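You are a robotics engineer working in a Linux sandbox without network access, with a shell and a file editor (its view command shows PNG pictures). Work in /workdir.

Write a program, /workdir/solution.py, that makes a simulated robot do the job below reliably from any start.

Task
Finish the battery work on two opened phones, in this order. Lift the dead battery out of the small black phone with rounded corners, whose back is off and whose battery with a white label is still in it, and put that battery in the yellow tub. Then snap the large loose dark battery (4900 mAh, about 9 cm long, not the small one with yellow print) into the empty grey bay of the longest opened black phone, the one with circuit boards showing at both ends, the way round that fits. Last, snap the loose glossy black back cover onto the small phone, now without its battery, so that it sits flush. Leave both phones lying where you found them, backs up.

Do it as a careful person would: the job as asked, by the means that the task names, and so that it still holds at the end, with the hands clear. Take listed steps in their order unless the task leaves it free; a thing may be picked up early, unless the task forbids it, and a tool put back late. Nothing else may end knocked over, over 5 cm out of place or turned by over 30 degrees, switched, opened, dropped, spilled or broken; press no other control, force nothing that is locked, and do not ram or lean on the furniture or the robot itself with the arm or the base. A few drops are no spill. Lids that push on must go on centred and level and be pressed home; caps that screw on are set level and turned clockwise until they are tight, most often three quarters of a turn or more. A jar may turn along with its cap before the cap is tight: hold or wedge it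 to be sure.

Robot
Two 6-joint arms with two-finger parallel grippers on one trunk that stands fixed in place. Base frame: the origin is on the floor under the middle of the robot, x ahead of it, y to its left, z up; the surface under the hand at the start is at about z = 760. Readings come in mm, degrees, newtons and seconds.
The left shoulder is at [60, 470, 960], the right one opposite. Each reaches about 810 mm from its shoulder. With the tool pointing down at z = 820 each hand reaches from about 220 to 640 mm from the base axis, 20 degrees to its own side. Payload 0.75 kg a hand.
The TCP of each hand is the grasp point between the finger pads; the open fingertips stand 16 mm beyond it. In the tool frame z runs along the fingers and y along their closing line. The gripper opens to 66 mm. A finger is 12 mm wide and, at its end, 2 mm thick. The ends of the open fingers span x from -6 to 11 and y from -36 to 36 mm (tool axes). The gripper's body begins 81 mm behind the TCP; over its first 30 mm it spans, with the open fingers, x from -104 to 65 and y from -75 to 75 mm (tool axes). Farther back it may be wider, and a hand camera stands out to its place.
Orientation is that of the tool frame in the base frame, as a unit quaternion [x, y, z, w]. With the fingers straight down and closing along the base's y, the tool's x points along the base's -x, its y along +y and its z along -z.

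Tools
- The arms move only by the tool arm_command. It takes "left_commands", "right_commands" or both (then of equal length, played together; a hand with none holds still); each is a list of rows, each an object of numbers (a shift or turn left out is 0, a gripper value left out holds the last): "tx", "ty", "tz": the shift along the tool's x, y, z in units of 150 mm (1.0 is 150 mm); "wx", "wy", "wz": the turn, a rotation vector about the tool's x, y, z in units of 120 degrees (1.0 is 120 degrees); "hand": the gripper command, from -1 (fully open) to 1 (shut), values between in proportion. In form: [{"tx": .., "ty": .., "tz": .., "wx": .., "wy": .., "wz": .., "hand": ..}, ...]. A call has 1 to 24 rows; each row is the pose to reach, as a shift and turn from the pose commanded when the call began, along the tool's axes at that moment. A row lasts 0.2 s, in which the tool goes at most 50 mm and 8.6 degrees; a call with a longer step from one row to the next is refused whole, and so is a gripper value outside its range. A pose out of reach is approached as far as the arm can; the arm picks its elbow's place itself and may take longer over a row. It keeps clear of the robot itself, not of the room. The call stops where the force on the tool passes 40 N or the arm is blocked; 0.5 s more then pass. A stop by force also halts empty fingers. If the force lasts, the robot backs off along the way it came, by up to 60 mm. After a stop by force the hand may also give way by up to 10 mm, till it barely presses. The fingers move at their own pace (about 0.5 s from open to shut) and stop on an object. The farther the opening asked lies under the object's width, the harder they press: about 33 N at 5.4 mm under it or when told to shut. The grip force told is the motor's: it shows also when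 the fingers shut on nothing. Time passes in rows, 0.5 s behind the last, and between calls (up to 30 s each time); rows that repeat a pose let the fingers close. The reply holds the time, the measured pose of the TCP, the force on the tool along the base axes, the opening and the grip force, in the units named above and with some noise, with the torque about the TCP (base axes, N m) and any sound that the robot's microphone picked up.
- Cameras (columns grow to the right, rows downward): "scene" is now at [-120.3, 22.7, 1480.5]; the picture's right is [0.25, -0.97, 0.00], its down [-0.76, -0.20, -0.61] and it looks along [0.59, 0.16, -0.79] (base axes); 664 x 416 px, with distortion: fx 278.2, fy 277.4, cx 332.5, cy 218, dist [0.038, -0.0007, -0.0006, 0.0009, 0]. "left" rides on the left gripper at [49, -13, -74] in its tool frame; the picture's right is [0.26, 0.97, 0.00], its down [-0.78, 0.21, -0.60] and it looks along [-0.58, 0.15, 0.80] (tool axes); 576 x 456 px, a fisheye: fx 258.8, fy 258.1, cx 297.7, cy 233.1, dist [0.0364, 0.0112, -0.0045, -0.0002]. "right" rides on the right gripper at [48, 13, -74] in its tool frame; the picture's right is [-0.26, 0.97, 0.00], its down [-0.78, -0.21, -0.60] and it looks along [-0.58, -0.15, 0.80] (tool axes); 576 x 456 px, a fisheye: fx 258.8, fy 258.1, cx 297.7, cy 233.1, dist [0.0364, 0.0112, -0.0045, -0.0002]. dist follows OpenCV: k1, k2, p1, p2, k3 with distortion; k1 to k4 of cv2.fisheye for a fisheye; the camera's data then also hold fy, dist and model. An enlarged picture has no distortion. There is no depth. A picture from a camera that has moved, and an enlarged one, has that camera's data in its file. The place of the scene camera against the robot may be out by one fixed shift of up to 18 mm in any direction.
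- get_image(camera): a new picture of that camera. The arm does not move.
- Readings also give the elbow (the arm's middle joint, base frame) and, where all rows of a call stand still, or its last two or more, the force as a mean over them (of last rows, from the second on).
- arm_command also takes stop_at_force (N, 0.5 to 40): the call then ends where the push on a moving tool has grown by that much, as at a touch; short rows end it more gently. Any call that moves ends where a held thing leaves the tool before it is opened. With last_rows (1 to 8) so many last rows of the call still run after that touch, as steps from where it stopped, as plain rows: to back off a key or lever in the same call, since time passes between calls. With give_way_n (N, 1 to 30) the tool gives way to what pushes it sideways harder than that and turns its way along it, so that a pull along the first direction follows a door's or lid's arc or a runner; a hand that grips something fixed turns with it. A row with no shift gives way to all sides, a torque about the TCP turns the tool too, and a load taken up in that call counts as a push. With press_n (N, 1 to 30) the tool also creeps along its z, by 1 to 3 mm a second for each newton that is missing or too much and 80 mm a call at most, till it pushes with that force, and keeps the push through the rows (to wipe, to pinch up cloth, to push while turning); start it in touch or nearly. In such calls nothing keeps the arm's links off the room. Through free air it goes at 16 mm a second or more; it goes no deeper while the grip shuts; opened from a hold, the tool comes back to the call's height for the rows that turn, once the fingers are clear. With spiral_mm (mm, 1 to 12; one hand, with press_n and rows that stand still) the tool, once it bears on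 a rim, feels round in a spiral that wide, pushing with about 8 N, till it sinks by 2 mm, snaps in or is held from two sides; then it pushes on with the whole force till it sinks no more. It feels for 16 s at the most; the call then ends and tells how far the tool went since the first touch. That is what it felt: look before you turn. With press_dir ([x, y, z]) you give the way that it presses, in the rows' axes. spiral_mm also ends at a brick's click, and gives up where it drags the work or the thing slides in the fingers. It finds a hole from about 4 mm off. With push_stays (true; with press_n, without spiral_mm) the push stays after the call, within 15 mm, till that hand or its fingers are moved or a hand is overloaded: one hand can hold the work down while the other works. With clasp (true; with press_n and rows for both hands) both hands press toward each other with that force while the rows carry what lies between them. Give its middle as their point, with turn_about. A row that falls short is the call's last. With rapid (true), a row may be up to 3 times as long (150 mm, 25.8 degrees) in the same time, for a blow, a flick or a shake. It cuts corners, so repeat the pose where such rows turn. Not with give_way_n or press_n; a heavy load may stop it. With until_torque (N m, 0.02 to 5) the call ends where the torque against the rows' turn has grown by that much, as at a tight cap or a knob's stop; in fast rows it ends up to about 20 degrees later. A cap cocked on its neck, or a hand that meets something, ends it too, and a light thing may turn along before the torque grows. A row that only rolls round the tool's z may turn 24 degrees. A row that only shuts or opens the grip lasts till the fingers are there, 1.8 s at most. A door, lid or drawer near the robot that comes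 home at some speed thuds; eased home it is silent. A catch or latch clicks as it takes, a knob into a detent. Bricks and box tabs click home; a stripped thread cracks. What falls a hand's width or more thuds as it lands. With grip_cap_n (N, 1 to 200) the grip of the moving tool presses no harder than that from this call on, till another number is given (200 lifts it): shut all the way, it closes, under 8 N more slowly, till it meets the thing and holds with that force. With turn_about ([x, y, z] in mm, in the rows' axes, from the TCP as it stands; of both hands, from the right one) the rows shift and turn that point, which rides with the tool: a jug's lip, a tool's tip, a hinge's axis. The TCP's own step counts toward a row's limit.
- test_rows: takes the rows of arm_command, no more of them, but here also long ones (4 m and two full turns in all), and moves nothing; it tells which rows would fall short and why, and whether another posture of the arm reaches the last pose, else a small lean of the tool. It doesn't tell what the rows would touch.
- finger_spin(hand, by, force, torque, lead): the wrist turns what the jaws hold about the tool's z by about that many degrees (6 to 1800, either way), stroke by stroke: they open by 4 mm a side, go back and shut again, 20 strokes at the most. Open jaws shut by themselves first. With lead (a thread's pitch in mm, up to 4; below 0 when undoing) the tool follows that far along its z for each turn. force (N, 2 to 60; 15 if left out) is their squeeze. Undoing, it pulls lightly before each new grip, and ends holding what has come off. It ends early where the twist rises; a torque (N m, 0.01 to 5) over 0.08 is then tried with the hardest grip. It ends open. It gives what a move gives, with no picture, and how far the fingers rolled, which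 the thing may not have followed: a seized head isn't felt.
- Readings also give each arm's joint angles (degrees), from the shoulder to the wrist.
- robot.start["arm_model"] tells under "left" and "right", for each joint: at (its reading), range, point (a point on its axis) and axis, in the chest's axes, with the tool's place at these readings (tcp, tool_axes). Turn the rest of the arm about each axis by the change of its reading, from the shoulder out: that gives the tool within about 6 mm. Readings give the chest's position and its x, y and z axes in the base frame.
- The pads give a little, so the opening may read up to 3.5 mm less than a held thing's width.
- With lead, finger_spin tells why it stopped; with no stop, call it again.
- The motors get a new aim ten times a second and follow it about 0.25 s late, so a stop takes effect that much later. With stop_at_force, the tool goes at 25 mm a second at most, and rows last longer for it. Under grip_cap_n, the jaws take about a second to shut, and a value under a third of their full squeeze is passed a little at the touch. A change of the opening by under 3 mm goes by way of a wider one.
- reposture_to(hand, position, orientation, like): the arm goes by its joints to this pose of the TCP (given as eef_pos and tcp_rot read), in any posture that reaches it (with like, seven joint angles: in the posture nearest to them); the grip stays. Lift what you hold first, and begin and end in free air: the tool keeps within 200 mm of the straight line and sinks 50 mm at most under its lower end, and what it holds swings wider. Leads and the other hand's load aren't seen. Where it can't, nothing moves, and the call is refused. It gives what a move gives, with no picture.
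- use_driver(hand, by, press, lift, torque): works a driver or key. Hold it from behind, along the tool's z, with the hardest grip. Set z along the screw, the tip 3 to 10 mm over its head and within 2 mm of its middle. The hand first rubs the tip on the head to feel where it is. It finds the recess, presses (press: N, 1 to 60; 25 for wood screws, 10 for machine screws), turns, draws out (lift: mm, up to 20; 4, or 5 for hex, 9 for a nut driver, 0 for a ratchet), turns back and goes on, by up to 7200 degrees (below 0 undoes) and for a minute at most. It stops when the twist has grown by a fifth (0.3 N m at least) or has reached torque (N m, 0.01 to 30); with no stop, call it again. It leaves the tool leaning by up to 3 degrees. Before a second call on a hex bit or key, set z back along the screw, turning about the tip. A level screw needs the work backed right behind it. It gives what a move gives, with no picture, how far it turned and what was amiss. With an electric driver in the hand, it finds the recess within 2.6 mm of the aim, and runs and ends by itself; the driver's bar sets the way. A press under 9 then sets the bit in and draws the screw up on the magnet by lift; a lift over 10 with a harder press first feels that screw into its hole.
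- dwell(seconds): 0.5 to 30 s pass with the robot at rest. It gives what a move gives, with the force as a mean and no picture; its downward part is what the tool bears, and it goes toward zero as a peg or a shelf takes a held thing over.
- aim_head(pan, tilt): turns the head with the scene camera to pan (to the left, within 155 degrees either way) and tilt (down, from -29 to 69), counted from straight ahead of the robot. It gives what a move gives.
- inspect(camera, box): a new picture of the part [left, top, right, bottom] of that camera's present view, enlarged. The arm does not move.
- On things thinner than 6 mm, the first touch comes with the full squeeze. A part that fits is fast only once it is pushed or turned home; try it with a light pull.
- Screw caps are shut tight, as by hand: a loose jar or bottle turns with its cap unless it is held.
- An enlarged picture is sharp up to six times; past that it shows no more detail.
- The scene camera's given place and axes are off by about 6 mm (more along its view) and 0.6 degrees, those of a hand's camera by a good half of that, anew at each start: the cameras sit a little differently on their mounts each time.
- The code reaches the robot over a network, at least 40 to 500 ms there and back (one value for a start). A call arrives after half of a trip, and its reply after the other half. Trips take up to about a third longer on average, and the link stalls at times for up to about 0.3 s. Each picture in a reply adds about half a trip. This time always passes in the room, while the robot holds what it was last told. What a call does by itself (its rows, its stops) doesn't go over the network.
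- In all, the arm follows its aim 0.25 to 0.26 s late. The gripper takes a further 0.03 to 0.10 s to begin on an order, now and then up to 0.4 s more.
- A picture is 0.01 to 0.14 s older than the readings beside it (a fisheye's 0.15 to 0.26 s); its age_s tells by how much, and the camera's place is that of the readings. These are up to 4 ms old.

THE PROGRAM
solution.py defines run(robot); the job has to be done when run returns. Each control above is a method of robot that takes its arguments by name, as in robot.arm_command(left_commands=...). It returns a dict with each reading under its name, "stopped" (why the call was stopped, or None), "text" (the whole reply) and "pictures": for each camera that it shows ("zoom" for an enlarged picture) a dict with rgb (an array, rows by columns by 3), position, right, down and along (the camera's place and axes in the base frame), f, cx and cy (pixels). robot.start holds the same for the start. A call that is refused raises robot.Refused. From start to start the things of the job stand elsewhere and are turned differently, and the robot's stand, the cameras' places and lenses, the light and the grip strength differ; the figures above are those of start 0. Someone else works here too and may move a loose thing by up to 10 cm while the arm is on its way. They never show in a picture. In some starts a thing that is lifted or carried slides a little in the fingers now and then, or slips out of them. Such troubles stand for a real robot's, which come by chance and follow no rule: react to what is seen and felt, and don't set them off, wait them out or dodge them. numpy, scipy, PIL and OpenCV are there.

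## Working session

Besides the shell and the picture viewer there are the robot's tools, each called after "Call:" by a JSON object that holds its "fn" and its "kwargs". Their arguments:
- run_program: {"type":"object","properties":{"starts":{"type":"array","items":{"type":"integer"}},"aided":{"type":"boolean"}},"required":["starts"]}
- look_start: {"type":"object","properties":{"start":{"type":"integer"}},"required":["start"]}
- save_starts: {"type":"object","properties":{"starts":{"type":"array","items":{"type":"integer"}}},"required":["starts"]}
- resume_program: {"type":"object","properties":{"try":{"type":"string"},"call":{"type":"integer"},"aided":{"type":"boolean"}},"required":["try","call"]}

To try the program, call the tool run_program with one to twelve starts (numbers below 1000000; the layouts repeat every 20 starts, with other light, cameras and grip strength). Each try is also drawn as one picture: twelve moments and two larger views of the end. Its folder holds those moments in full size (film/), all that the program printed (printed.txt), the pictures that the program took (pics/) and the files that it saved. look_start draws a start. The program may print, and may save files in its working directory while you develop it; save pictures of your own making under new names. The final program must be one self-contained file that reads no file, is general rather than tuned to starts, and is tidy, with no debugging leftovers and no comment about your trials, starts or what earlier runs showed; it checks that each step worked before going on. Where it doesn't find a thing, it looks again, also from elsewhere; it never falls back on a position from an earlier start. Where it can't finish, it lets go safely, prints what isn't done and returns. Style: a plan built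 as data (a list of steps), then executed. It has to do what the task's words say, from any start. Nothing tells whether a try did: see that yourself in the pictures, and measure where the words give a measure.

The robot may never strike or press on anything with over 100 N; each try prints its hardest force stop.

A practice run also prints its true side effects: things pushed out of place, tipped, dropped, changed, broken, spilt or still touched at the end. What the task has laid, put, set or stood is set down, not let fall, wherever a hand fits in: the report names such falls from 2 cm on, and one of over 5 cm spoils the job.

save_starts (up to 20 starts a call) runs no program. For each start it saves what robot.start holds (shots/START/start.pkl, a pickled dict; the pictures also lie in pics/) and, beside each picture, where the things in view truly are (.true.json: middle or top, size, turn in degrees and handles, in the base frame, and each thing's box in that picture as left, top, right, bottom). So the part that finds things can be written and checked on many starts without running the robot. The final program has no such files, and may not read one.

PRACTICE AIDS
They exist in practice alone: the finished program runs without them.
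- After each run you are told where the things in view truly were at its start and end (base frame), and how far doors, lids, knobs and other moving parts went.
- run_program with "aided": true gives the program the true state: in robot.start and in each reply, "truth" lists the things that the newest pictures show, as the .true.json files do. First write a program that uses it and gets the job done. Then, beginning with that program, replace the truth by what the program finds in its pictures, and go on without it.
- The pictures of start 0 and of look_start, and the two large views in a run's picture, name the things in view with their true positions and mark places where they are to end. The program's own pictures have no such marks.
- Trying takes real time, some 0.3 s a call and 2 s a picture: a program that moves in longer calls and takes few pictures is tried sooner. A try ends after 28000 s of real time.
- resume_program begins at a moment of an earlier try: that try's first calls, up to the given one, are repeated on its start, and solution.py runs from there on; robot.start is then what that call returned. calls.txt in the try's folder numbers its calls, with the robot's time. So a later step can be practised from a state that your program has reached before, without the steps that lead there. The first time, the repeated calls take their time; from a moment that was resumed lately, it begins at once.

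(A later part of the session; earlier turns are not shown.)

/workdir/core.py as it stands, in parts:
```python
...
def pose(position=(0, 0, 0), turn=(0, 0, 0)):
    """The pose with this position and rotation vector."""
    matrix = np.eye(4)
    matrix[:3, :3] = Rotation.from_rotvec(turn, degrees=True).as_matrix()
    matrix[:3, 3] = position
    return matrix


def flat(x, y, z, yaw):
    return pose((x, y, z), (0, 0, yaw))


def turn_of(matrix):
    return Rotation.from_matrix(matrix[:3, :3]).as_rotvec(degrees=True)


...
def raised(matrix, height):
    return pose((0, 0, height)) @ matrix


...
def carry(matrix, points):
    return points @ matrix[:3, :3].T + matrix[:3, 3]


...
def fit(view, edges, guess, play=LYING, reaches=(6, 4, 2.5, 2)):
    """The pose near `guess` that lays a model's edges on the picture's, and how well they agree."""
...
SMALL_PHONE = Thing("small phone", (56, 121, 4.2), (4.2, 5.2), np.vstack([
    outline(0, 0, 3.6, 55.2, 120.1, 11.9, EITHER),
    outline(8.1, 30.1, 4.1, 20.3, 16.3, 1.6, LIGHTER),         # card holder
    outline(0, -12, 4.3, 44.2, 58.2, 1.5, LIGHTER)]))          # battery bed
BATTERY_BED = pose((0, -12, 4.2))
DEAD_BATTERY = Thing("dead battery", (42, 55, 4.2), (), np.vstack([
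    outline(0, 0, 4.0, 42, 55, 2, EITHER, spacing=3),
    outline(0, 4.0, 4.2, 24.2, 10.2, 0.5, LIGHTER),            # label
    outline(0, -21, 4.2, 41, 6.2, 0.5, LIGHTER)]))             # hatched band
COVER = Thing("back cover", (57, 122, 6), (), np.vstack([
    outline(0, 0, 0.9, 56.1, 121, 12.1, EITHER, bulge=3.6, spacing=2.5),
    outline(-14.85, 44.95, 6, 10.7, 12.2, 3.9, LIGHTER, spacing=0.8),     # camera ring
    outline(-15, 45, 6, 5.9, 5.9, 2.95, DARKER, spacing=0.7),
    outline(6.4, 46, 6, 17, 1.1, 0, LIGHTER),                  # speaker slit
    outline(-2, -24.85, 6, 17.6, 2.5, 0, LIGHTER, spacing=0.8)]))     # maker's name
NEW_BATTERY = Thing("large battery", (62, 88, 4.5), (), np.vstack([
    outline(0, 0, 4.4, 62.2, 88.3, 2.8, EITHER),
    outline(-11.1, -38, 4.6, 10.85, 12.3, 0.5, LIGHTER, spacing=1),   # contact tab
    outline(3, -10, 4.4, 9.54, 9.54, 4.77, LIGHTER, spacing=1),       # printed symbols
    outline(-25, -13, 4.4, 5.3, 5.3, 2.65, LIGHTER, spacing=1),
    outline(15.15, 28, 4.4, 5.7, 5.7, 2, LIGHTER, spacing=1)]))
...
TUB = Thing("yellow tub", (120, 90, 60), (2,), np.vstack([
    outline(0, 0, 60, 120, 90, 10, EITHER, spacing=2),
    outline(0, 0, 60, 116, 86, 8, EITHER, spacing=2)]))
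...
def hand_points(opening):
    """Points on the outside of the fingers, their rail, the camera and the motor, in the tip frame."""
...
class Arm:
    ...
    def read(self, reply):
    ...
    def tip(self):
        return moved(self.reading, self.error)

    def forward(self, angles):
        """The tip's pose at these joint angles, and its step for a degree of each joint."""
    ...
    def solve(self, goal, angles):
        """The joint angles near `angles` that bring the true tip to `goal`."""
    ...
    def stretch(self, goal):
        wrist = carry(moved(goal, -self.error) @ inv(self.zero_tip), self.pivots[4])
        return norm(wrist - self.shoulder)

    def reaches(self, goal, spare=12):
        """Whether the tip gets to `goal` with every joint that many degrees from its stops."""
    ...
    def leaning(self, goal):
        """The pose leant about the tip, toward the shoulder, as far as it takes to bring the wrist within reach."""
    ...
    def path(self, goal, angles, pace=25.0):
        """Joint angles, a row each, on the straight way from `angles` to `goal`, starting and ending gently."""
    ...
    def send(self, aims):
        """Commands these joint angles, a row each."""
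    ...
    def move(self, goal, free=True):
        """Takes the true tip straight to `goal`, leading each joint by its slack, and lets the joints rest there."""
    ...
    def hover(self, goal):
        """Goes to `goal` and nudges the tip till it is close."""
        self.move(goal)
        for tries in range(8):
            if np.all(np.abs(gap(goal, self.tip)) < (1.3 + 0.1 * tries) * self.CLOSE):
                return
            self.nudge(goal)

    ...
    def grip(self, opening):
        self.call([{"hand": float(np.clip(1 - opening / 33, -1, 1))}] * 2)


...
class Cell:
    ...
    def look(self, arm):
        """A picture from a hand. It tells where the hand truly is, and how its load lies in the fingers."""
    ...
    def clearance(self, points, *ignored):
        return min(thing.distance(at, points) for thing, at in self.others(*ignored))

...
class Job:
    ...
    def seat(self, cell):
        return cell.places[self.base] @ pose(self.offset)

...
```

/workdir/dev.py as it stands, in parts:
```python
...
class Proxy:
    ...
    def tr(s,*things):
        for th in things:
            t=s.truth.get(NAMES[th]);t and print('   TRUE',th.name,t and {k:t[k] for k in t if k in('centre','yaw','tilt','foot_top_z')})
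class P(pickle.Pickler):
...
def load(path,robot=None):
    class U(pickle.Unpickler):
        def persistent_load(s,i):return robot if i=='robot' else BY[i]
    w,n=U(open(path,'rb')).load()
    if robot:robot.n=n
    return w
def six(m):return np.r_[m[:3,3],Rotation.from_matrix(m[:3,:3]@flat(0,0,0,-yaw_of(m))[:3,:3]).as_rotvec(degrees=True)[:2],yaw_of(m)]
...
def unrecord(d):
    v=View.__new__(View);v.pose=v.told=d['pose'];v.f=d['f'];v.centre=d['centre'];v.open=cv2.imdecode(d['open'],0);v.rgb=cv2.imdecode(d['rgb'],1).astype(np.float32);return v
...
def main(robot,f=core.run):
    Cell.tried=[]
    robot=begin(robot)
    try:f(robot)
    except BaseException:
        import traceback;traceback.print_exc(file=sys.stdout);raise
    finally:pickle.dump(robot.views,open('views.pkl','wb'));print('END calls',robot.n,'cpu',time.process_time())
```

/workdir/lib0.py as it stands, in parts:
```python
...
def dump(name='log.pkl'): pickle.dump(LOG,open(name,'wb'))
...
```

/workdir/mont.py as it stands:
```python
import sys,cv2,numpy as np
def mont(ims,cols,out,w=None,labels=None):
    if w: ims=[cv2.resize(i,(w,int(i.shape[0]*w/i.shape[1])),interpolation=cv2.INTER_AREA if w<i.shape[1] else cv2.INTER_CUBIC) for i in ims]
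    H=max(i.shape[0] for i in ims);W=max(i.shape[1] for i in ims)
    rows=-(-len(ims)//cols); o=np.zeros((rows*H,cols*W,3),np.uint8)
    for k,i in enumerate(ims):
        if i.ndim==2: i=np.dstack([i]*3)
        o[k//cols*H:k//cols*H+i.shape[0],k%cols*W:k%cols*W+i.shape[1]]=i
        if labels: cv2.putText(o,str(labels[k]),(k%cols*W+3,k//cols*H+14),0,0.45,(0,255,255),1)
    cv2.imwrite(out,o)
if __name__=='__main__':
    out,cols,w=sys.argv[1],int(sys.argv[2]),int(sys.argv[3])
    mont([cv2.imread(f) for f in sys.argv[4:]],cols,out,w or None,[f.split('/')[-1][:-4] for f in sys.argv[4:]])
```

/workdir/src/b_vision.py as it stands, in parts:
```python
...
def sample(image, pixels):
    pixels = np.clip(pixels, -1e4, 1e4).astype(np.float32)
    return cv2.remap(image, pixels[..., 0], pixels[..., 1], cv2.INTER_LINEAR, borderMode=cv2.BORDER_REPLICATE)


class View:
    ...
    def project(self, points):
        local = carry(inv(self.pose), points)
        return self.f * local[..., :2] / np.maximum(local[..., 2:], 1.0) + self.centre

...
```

```bash
cd /workdir && cat > snaps.py <<'E'
import glob,re,sys
for f in sorted(glob.glob('runs/*/out.txt')):
    if len(sys.argv)>1 and f[5:8]<sys.argv[1]:continue
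    L=open(f).read().splitlines()
    for i,l in enumerate(L):
        if 'SOUND' in l and 'snap' in l:
            t=next((x for x in L[i:] if 'TRUE' in x),'')
            if 'dead' in t or 'old phone' in t:continue
            nxt=re.sub(' +',' ',L[i+1]); prev=re.sub(' +',' ',L[i-1])
            sh=lambda x:(re.sub(r'\[.*?\] miss','miss',x) if 'move' in x else x[:14]).replace("{'free': False}",'')
            print(f[5:-8],'|',sh(prev)[:60],'|',sh(nxt)[:90],'|',t.split()[1] if t else '',re.findall(r"'centre': \[.*?, .*?, (.*?)\]",t),re.findall(r"foot_top_z': (\[.*?\])",t))
E
python3 snaps.py
```

```text
018_start5 | CHECKPOINT d c |  43 t66.2 move right miss [-0.15 -0.25 1.21 -0.01 -0.09 -0.14] F [-8.1 -3.1 -0.2] w 0.0 | large ['765.0'] ['[763.0, 767.0]']
019_start5 |  43 t69.6 move right miss [ 0.07 1.75 -0.67 0.1 -0.15 0.07]  | BEAR 3 [ 411.3 | large ['765.0'] ['[763.0, 767.0]']
021_start5 | BEAR 3 [ 412.1 | BEAR 10 [ 411. | large ['765.0'] ['[763.0, 767.0]']
024_start9 | CHECKPOINT d c |  82 t129.9 move left miss [-0.66 1.48 -0.3 0.3 0.25 -0.21] F [ 1.4 -1.3 -0.9] w 0.0 | back ['767.0'] ['[764.0, 770.0]']
026_start9 |  105 t168.4 move left miss [ 0.58 -0.89 2.76 -0.12 -0.15 -0. |  107 look left | back ['767.0'] ['[764.0, 770.0]']
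027_start9 |  78 t126.4 move left miss [-0.82 0.44 1.76 -0.08 0.12 -0.06] |  80 look left  | back ['767.0'] ['[764.0, 771.0]']
028_start9 |  85 t153.1 move right miss [-0. 0.4 1.7 0.2 -0.3 0.2] F [-3. |  86 bear 6 [ 4 | large ['765.0'] ['[763.0, 767.0]']
028_start9 |  126 t219.0 move left miss [ 0.8 0.2 2.6 -0.1 -0.3 -0. ] F [ |  127 bear 6 [4 | back ['767.0'] ['[764.0, 770.0]']
034_start9 |  81 t146.5 move right miss [ 0.2 0.7 2.8 0.1 -0.2 -0.2] F [- |  82 t148.4 move right miss [ 0.1 1.2 1.3 -0.1 -0.1 0.1] F [5.7, 2.1, -0.8] w 0.0  | large ['765.0'] ['[763.0, 767.0]']
036_start0 |  75 t137.5 move right miss [ 0.5 0.9 3. 0.3 -0.3 0.1] F [-7. |  76 bear 6 [ 4 | large ['765.0'] ['[763.0, 767.0]']
036_start0 |  108 nudge mis |  109 t196.8 move left miss [ 0.9 -0.2 1.5 -0.1 -0.2 0.1] F [-2.3, 1.8, 1.4] w 55.8  | back ['767.0'] ['[764.0, 770.0]']
036_start1 |  116 t222.3 move right miss [ 0.5 0.5 -0. 0.1 -0.1 0.3] F [2 |  117 t224.4 move right miss [ 1. 0.6 1. 0.2 -0.2 0.1] F [0.3, 2.0, -1.5] w 0.0  | large ['765.0'] ['[763.0, 767.0]']
036_start1 |  170 t317.3 move left miss [-0.7 0.4 0.7 -0.1 0. 0. ] F [-3. |  171 t319.5 move left miss [ 0.5 -1.1 2.5 -0.4 -0.1 -0.1] F [-1.6, -0.1, -0.1] w 0.0  | back ['768.0'] ['[765.0, 771.0]']
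036_start2 |  72 t113.4 move right miss [-0.7 0.1 1.3 -0.1 -0.1 0. ] F [0 |  73 bear 6 [ 3 | large ['765.0'] ['[763.0, 767.0]']
036_start2 |  106 t165.6 move left miss [ 1.3 -0.7 3.1 -0.2 -0.3 -0.1] F  |  107 t167.5 move left miss [ 1.1 -0.7 2.4 -0.4 -0.4 0.1] F [-1.9, 0.3, 1.2] w 56.0  | back ['767.0'] ['[764.0, 770.0]']
036_start3 |  121 t183.7 move right miss [ 0.5 1. 0.9 0.1 -0.1 0. ] F [-0 |  122 t185.6 move right miss [-0.4 0.2 1.7 0.1 0. -0.1] F [-7.8, -6.4, -1.1] w 0.0  | large ['765.0'] ['[763.0, 767.0]']
036_start3 |  165 t248.8 move left miss [-0.7 -0.1 -0.4 0.2 0.2 0. ] F [- |  166 t250.6 move left miss [-0.3 0.2 2. -0. -0. -0. ] F [-11.0, 9.4, -1.4] w 0.0  | back ['768.0'] ['[765.0, 771.0]']
036_start4 |  72 t107.7 move right miss [ 0.5 0.4 0.3 0.2 -0. 0. ] F [-0. |  73 t109.5 move right miss [ 0.4 0.3 1.3 0.1 -0.1 -0.1] F [0.8, -0.3, -0.7] w 0.0  | large ['765.0'] ['[763.0, 767.0]']
036_start4 |  114 t169.0 move left miss [-0.1 0.6 0.8 0. 0.1 -0.2] F [-7. |  115 t171.0 move left miss [-0. 0.2 2.5 -0. 0. -0.1] F [-5.7, 5.3, -0.4] w 0.0  | back ['768.0'] ['[765.0, 771.0]']
036_start5 |  251 t418.4 move right miss [ 0.2 0.5 -0.9 -0.1 0.1 -0.1] F  |  252 t420.3 move right miss [ 0.4 0.3 1.1 0.1 -0.3 -0. ] F [1.8, 0.5, -3.4] w 0.0  | large ['765.0'] ['[763.0, 767.0]']
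037_start4 |  118 bear 6 [4 |  119 bear 14 [ | back ['767.0'] ['[764.0, 770.0]']
```

```bash
cd /workdir && cat > solution.py <<'E'
import sys; sys.path.insert(0,'/workdir')
from dev import *
import core
def go(robot):
    cell,arm,job=load('/workdir/runs/036_start4/cp97.pkl',robot)
    arm.read(robot.start); arm.load=None; cell.places[COVER]=flat(413.1,138.8,765.2,-92.5); cell.places[SMALL_PHONE]=flat(412.7,138.1,760,-92.7)
    arm.command=arm.forward(arm.angles+arm.sag)[0]
    robot.last=robot.start; robot.n=112
    def meas():
        v=cell.look(arm); at,sc=fit(v,COVER.edges,cell.places[COVER],np.array([30,30,30,1e-3,1e-3,30]),(4,3,2,2)); print('FREE',six(at),sc); robot.tr(COVER)
    top=pose(carry(cell.places[COVER], np.array([0, 0, 6.])), turn_of(arm.tip))
    arm.move(raised(top,40));arm.move(raised(top,26))
    meas()
    arm.grip(0); arm.hover(raised(top,8))
    P(open('cp.pkl','wb')).dump(((cell,arm,top),robot.n)); print('CP',robot.n)
    arm.move(raised(top,0.5),free=False)
    rates = arm.forward(arm.angles)[1]
    rest, down = arm.angles + arm.sag, np.linalg.solve(rates, (0, 0, -1, 0, 0, 0))
    for force in np.arange(0,20,1.):
        push = np.sign(down) * arm.slack * (0, 1, 0, 0, 0, 0) - arm.GIVE * np.degrees(rates[2]) * force / 1000
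        arm.send([rest+push]*2); print(force,arm.tip[:3,3])
        if arm.catch=='snap':break
    arm.move(raised(top,26)); arm.grip(66)
    meas()
def run(robot): main(robot,go)
E
```

```text
(no output)
```

Call:
{"fn": "resume_program", "kwargs": {"try": "036_start4", "call": 112, "aided": true}}

```text
start 4: the program ran to its end; ended at 187 s after 17 calls; force stops 0; side effects: none; picture: runs/039_start4/film.png
truly, at the start (base frame, mm): black smartphone middle [410.0, 150.0, 762.0], turned -90.0 degrees; old phone battery middle [398.0, 150.0, 766.0], turned -90.0 degrees; yellow dead cell tub middle [370.0, 10.0, 790.0], turned -90.0 degrees; opened smartphone middle [392.0, -221.0, 764.0], turned -51.0 degrees; large phone battery middle [260.0, -150.0, 762.0], turned 0.0 degrees; black back cover middle [270.0, 170.0, 763.0], turned 0.0 degrees; steel screw tray middle [525.0, 220.0, 766.0], turned -86.0 degrees; red socket switch middle [550.0, 403.0, 798.0], turned to -12.0 degrees (shut -12.0, open 12.0); white phone frame middle [577.0, -220.0, 764.0], turned -63.0 degrees; white tablet middle [639.0, -25.0, 773.0], turned -95.0 degrees; black tablet middle [652.0, -35.0, 764.0], turned -93.0 degrees; main circuit board middle [590.0, -369.0, 761.0], turned -91.0 degrees
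truly, at the end (base frame, mm): black smartphone middle [411.0, 154.0, 762.0], turned -93.0 degrees; old phone battery middle [373.0, 11.0, 764.0], turned -90.0 degrees; yellow dead cell tub middle [370.0, 12.0, 790.0], turned -90.0 degrees; opened smartphone middle [391.0, -220.0, 764.0], turned -52.0 degrees; black back cover middle [411.0, 154.0, 767.0], turned -93.0 degrees; steel screw tray middle [525.0, 220.0, 766.0], turned -86.0 degrees; red socket switch middle [550.0, 403.0, 798.0], turned to -12.0 degrees (shut -12.0, open 12.0); white tablet middle [639.0, -25.0, 773.0], turned -95.0 degrees; black tablet middle [652.0, -35.0, 764.0], turned -93.0 degrees; large phone battery middle [381.0, -225.0, 765.0], turned -52.0 degrees; purple wire middle [774.0, 156.0, 762.0]; stripped donor phone middle [750.0, 300.0, 763.0], turned -15.0 degrees; main circuit board middle [590.0, -369.0, 761.0], turned -91.0 degrees; white phone frame middle [577.0, -220.0, 764.0], turned -63.0 degrees; toothbrush middle [630.0, -400.0, 768.0], turned 86.0 degrees; charging port board middle [659.0, -417.0, 761.0], turned -112.0 degrees
truly, parts that move: red socket switch turns from -12 (shut) to 12 (open) degrees: -12 at the start, -12 to -12 on the way, -12 at the end
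```

```bash
cd /workdir && grep -v "nudge\|hold \|look\|grip\|locate H small\|TRUE small" runs/039_start4/out.txt | cut -c1-170 | head -60
```

```text
  113 t167.5 move left [413.1 138.8 811.2  -0.7  -0.   -3.8] miss [-1.1  0.3 -1.5  0.   0.3 -0.2] F [4.0, -4.1, -2.0] w 62.9 
  114 t169.5 move left [413.1 138.8 797.2  -0.7  -0.   -3.8] miss [-0.8  0.7  0.   0.1  0.1 -0.2] F [-7.3, 4.6, -3.2] w 62.9 
FREE [412.32 139.41 765.67  -0.     0.   -92.85] 0.8764654728582916
   TRUE back cover {'centre': [410.0, 154.0, 768.0], 'yaw': -93.0, 'tilt': 0, 'foot_top_z': [765.0, 771.0]}
  117 t173.1 move left [413.1 138.8 779.2  -0.7  -0.   -3.8] miss [-1.1  0.5  0.7 -0.1 -0.  -0.2] F [-5.3, 3.2, -2.5] w 0.0 
CP 118
  119 t176.3 move left [413.1 138.8 771.7  -0.7  -0.   -3.8] miss [ 0.7 -0.3  0.7 -0.1  0.1  0. ] F [8.2, -6.7, 0.8] w 0.0 {'free': False}
0.0 [413.78 138.47 772.44]
1.0 [413.86 138.49 772.34]
2.0 [413.78 138.57 772.34]
3.0 [413.76 138.59 772.34]
4.0 [413.76 138.69 772.24]
5.0 [413.86 138.69 772.14]
   SOUND 126 heard: snap 'snap'
6.0 [413.41 138.98 771.05]
  127 t185.4 move left [413.1 138.8 797.2  -0.7  -0.   -3.8] miss [ 0.3  0.7  0.  -0.1  0.   0. ] F [4.1, -3.0, -2.4] w 0.0 
FREE [412.63 139.52 764.42  -0.    -0.   -92.95] 0.8652966315553782
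   TRUE back cover {'centre': [411.0, 154.0, 767.0], 'yaw': -93.0, 'tilt': 0, 'foot_top_z': [764.0, 770.0]}
END calls 129 cpu 0.710635575
```

```bash
cd /workdir && cat > t5.py <<'E'
from dev import *
for s in (1,3,5):
    cell,job=load(f'runs/036_start{s}/cp7.pkl')
    import glob
    c2=load(sorted(glob.glob(f'runs/036_start{s}/cp??.pkl'))[0])[0]
    cell.places=dict(c2.places); cell.places[DEAD_BATTERY]=cell.places[SMALL_PHONE]@BATTERY_BED
    place=cell.places[DEAD_BATTERY]
    print(s,six(cell.places[TUB]),cell.arms[0].limits.T)
    for arm in cell.arms:
      for yaw in (90,-90):
        grasp=flat(0,0,0,yaw); start=place@grasp
        end=job.seat(cell)@grasp; end=arm.leaning(pose(end[:3,3],turn_of(start)))
        try: a=arm.solve(start,arm.angles)
        except Trouble: a=None
        try: b=arm.solve(end,arm.angles)
        except Trouble: b=None
        print(arm.side,yaw,'stretch',arm.stretch(start).round(),arm.stretch(end).round(),six(end)[3:],a,b,arm.reaches(start),arm.reaches(end),cell.clearance(carry(start,hand_points(53)),DEAD_BATTERY,SMALL_PHONE,COVER).round())
E
python3 t5.py; grep -A12 ">> pick" runs/036_start1/out.txt | head -16 | cut -c1-200
```

```text
1 [363.8  -34.6  760.     0.    -0.    90.15] [[-175. -104.    2. -175. -105. -175.]
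 [ 175.   70.  178.  175.  126.  175.]]
left 90 stretch 497.0 572.0 [-4.28 -2.58 -0.28] [47.69 42.   80.97  0.03 57.06 47.25] [58.74 57.96 49.84  0.06 67.22 58.3 ] True True 27.0
left -90 stretch 494.0 573.0 [ -3.43  -2.06 179.68] [  48.12   41.42   82.12   -0.05   56.43 -132.27] [  59.18   58.26   49.23   -0.07   68.48 -121.22] True False 27.0
right 90 stretch 663.0 533.0 [ 0.   -0.   -0.38] None [54.87 48.7  68.17  0.05 63.16 55.17] False True 27.0
right -90 stretch 661.0 530.0 [  0.    -0.   179.62] None [  55.34   48.13   69.32   -0.04   62.53 -124.33] False True 27.0
3 [417.28   1.11 760.    -0.     0.    90.47] [[-175. -104.    2. -175. -105. -175.]
 [ 175.   70.  178.  175.  126.  175.]]
left 90 stretch 507.0 572.0 [-3.98 -3.03  0.7 ] [40.58 43.74 77.48  0.04 58.8  41.1 ] [52.51 58.13 49.46  0.06 67.43 53.04] True False 29.0
left -90 stretch 504.0 573.0 [  -3.18   -2.42 -179.34] [  40.96   43.07   78.81   -0.03   58.08 -138.48] [  52.92   58.32   49.07   -0.05   68.58 -126.51] True False 29.0
right 90 stretch 722.0 574.0 [ 3.98 -3.02  0.49] None [52.63 58.6  48.52  0.06 67.9  51.97] False False 29.0
right -90 stretch 719.0 575.0 [   3.19   -2.42 -179.47] None [  53.02   58.78   48.16   -0.05   69.03 -127.6 ] False False 29.0
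5 [373.1  -95.85 760.    -0.     0.    90.18] [[-175. -104.    2. -175. -105. -175.]
 [ 175.   70.  178.  175.  126.  175.]]
left 90 stretch 547.0 574.0 [-17.37  -9.91   1.63] [51.15 51.55 62.01  0.03 66.47 51.25] [60.81 59.79 48.52  0.14 51.71 60.84] True False 30.0
left -90 stretch 544.0 572.0 [ -17.37   -9.91 -178.37] [  51.58   50.87   63.37   -0.04   65.73 -128.29] [  61.26   59.23   49.83   -0.16   50.92 -118.54] True False 30.0
right 90 stretch 618.0 490.0 [ 0.   -0.    0.15] None [49.86 41.06 83.28  0.04 55.69 49.62] False True 30.0
right -90 stretch 615.0 487.0 [   0.     -0.   -179.85] None [  50.3    40.51   84.37   -0.04   55.08 -129.88] False True 30.0
>> pick call 14
  grasp left [-0.   -8.25  0.    0.    0.   90.  ] (42, np.True_) cpu 0.2
  15 grip left 53 52.9
  16 t34.5 move left [382.6 105.4 869.2  -0.    0.    0.2] miss [-4.1 -0.9 -7.7  0.8  0.6 -0.2] F [3.8, -6.4, -0.2] w 52.9 
  17 look left tip [366.7 109.1 865.9  -3.3   4.    1.9] derr [-11.8   4.6   4.4  -4.    3.5   2. ] area 35382 cpu 0.2 
     locate H small phone ok [402.7 105.8 760.   -0.    0.  -89.9] d [-0.1 -0.1 -0.  -0. ] scores [0.99] seen 0.64 cpu 0.1
     locate H dead battery ok [390.4 106.  765.2   0.    0.  -89.8] d [-0.5  0.6  1.   0. ] scores [0.9] seen 1.00 cpu 0.1
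  grasp left [  6.3   -0.     0.83  -0.   -10.   180.  ] (55, np.True_) cpu 0.3
  18 grip left 66 66.1
  19 t42.6 move left [390.4  99.7 792.  -10.   -0.   90.2] miss [-1.5  2.8 -1.9  0.1  0.2  0.1] F [2.5, -0.6, -2.2] w 66.1 
  20 look left tip [394.1 102.8 791.   -9.6  -0.5  91.3] derr [ 5.2  0.3  0.8  0.3 -0.6  1.1] area 11558 cpu 0.1 
     locate H small phone ok [402.9 105.8 760.   -0.    0.  -89.8] d [0.1 0.  0.  0. ] scores [0.96] seen 0.51 cpu 0.1
     locate H dead battery ok [390.9 105.4 764.2   0.   -0.  -89.9] d [ 0.5 -0.6 -1.  -0.1] scores [0.87] seen 1.00 cpu 0.1
--
>> pick call 49
  grasp right [  0.   0.   0.   0.   0. -90.] (62, np.True_) cpu 0.1
```

```bash
cd /workdir && nproc && python3 mont.py v/m.jpg 3 520 runs/036_start1/ov/175_small.jpg runs/036_start5/ov/036_small.jpg $(ls runs/036_start1/ov/07*_large.jpg | tail -2) $(ls runs/036_start3/ov/0[78]*_large.jpg | tail -2); grep -n "locate H large" runs/036_start1/out.txt runs/036_start3/out.txt | cut -c1-200
```

```text
2
runs/036_start1/out.txt:77:     locate H large battery ok [ 253.7 -194.6  760.    -0.     0.     0.1] d [-0. -0.  0. -0.] scores [1.0] seen 1.00 cpu 0.0
runs/036_start1/out.txt:81:     locate H large battery ok [ 253.7 -194.6  760.    -0.     0.     0.2] d [-0. -0. -0.  0.] scores [1.0] seen 1.00 cpu 0.1
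runs/036_start1/out.txt:85:     locate H large battery ok [ 253.8 -194.7  760.    -0.     0.     0.2] d [ 0.1 -0.1 -0.  -0. ] scores [1.0] seen 0.90 cpu 0.1
runs/036_start1/out.txt:115:     locate H large battery ok [ 281.3 -195.2  764.7   -3.7   -3.9   48.9] d [-0.3  0.2  0.7  0.1] scores [0.99] seen 1.00 cpu 0.1
runs/036_start1/out.txt:120:     locate H large battery ok [ 281.3 -195.3  764.3   -3.7   -4.2   48.9] d [ 0.  -0.2 -0.4  0. ] scores [0.99] seen 1.00 cpu 0.1
runs/036_start1/out.txt:126:     locate H large battery ok [ 387.2 -223.2  763.     0.     0.   -65.6] d [ 105.9  -27.9   -1.3 -114.4] scores [0.6, 0.29, 0.61] seen 0.68 cpu 1.2
runs/036_start1/out.txt:146:     locate H large battery ok [ 281.3 -195.3  764.5   -3.8   -4.    48.9] d [-0.3  0.2  0.6  0.1] scores [0.99] seen 1.00 cpu 0.1
runs/036_start1/out.txt:151:     locate H large battery ok [ 281.3 -195.4  764.2   -3.7   -4.2   48.9] d [ 0.  -0.1 -0.3  0. ] scores [0.98] seen 1.00 cpu 0.1
runs/036_start1/out.txt:157:     locate H large battery ok [ 281.8 -195.   764.1   -3.8   -4.1   49. ] d [ 0.5  0.4 -0.2  0.1] scores [0.98] seen 0.90 cpu 0.1
runs/036_start1/out.txt:189:     locate H large battery ok [ 393.8 -228.9  764.    -0.     0.   114.4] d [ 0.2 -0.2  1.   0.1] scores [0.87] seen 1.00 cpu 0.2
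runs/036_start1/out.txt:199:     locate H large battery ok [ 393.7 -228.8  763.     0.     0.   114.3] d [-0.   0.  -1.  -0.1] scores [0.86] seen 1.00 cpu 0.2
runs/036_start3/out.txt:73:     locate H large battery ok [ 308.5 -159.5  760.    -0.     0.     0.4] d [-0.   0.1  0.  -0.1] scores [1.0] seen 1.00 cpu 0.1
runs/036_start3/out.txt:77:     locate H large battery ok [ 308.6 -159.6  760.    -0.     0.     0.5] d [ 0.1 -0.1 -0.   0.1] scores [1.0] seen 1.00 cpu 0.1
runs/036_start3/out.txt:82:     locate H large battery ok [ 308.6 -159.7  760.    -0.     0.     0.5] d [-0. -0.  0. -0.] scores [0.98] seen 0.91 cpu 0.1
runs/036_start3/out.txt:112:     locate H large battery ok [ 334.8 -203.4  765.6   -0.9   -4.1  129.6] d [ 0.1 -0.2  0.6  0.2] scores [0.99] seen 1.00 cpu 0.1
runs/036_start3/out.txt:117:     locate H large battery ok [ 334.9 -203.5  764.9   -0.8   -4.7  129.6] d [ 0.1 -0.  -0.7  0. ] scores [0.95] seen 0.96 cpu 0.1
runs/036_start3/out.txt:124:     locate H large battery NOT FOUND [ 407.5 -194.7  763.     0.    -0.   -11.2] d [  72.6    8.8   -1.9 -140.8] scores [0.38, 0.38, 0.56] seen 0.63 cpu 1.3
runs/036_start3/out.txt:144:     locate H large battery ok [ 334.7 -203.4  765.6   -0.9   -4.1  129.6] d [ 0.1 -0.1  0.7  0.2] scores [0.99] seen 1.00 cpu 0.1
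runs/036_start3/out.txt:149:     locate H large battery ok [ 334.8 -203.4  764.9   -0.8   -4.7  129.6] d [ 0.1  0.  -0.7  0.1] scores [0.96] seen 0.94 cpu 0.1
runs/036_start3/out.txt:154:     locate H large battery ok [ 335.4 -202.9  764.    -0.9   -5.2  129.4] d [ 0.6  0.5 -0.9 -0.2] scores [0.64, 0.44, 0.58] seen 0.90 cpu 1.3
runs/036_start3/out.txt:193:     locate H large battery ok [ 410.  -189.2  764.    -0.    -0.   169.1] d [-2.1  0.3  1.   0.7] scores [0.88] seen 1.00 cpu 0.2
runs/036_start3/out.txt:203:     locate H large battery ok [ 409.8 -189.3  763.    -0.    -0.   168.8] d [-0.1 -0.1 -1.  -0.2] scores [0.88] seen 1.00 cpu 0.2
```

View /workdir/v/m.jpg

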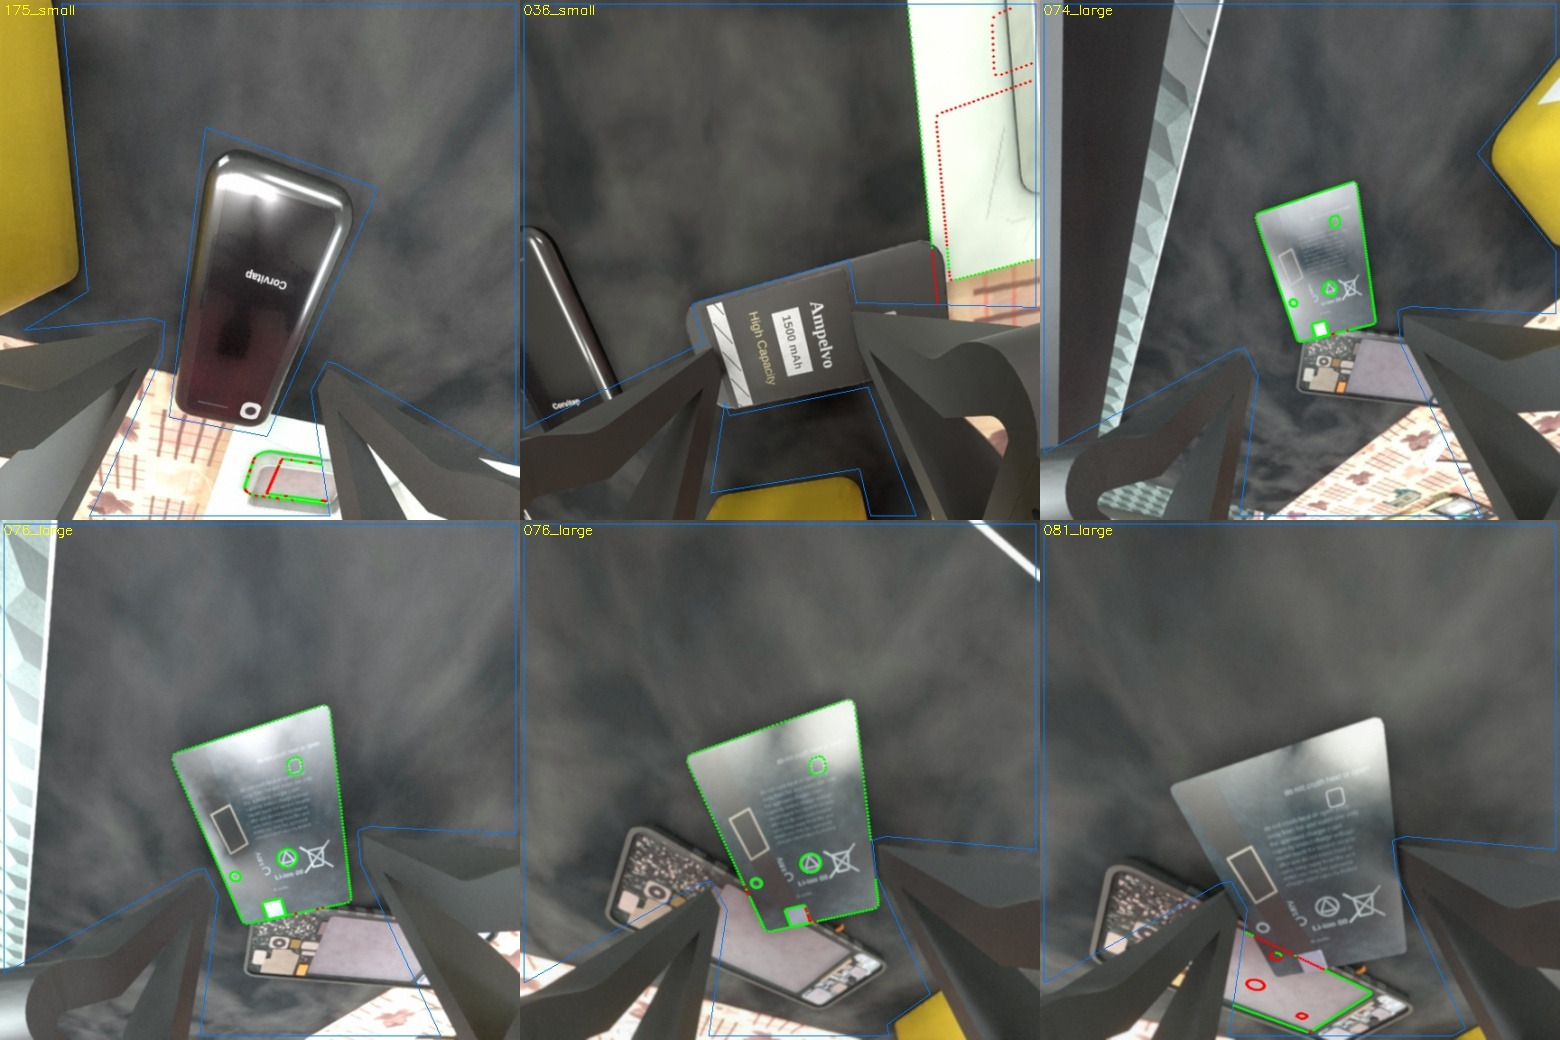

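```bash
cd /workdir && cat > t6.py <<'E'
from dev import *
from mont import mont
def rect(v,at,th,z,k=7,m=6):
    w,l=th.size[0]/2+m,th.size[1]/2+m
    y,x=np.mgrid[l:-l:-1/k,-w:w:1/k]
    im=sample(v.rgb,v.project(carry(at,np.dstack([x,y,np.full(x.shape,z)]))))
    im=(255*(im[:,:,::-1].clip(0,255)/255)**.7).astype(np.uint8).copy()
    for g in range(-80,81,10):
        cv2.putText(im,str(g),(int((g+w)*k)-8,10),0,.35,(0,255,255));cv2.line(im,(int((g+w)*k),12),(int((g+w)*k),22),(0,255,255))
        cv2.putText(im,str(g),(0,int((l-g)*k)+3),0,.35,(0,255,255));cv2.line(im,(24,int((l-g)*k)),(34,int((l-g)*k)),(0,255,255))
    return im
if __name__=='__main__':
    ims=[]
    V=pickle.load(open('runs/036_start3/views.pkl','rb'))
    for th,z,idx in((NEW_BATTERY,4.5,1),(SMALL_PHONE,4.2,3),(COVER,6,1),(DEAD_BATTERY,4.2,1)):
        d=[d for d in V if d['thing']==th.name and d['kind']=='ok'][idx]
        ims.append(rect(unrecord(d),d['at'],th,z))
    mont(ims,4,'v/m.jpg')
E
python3 t6.py
```

```text
(no output)
```

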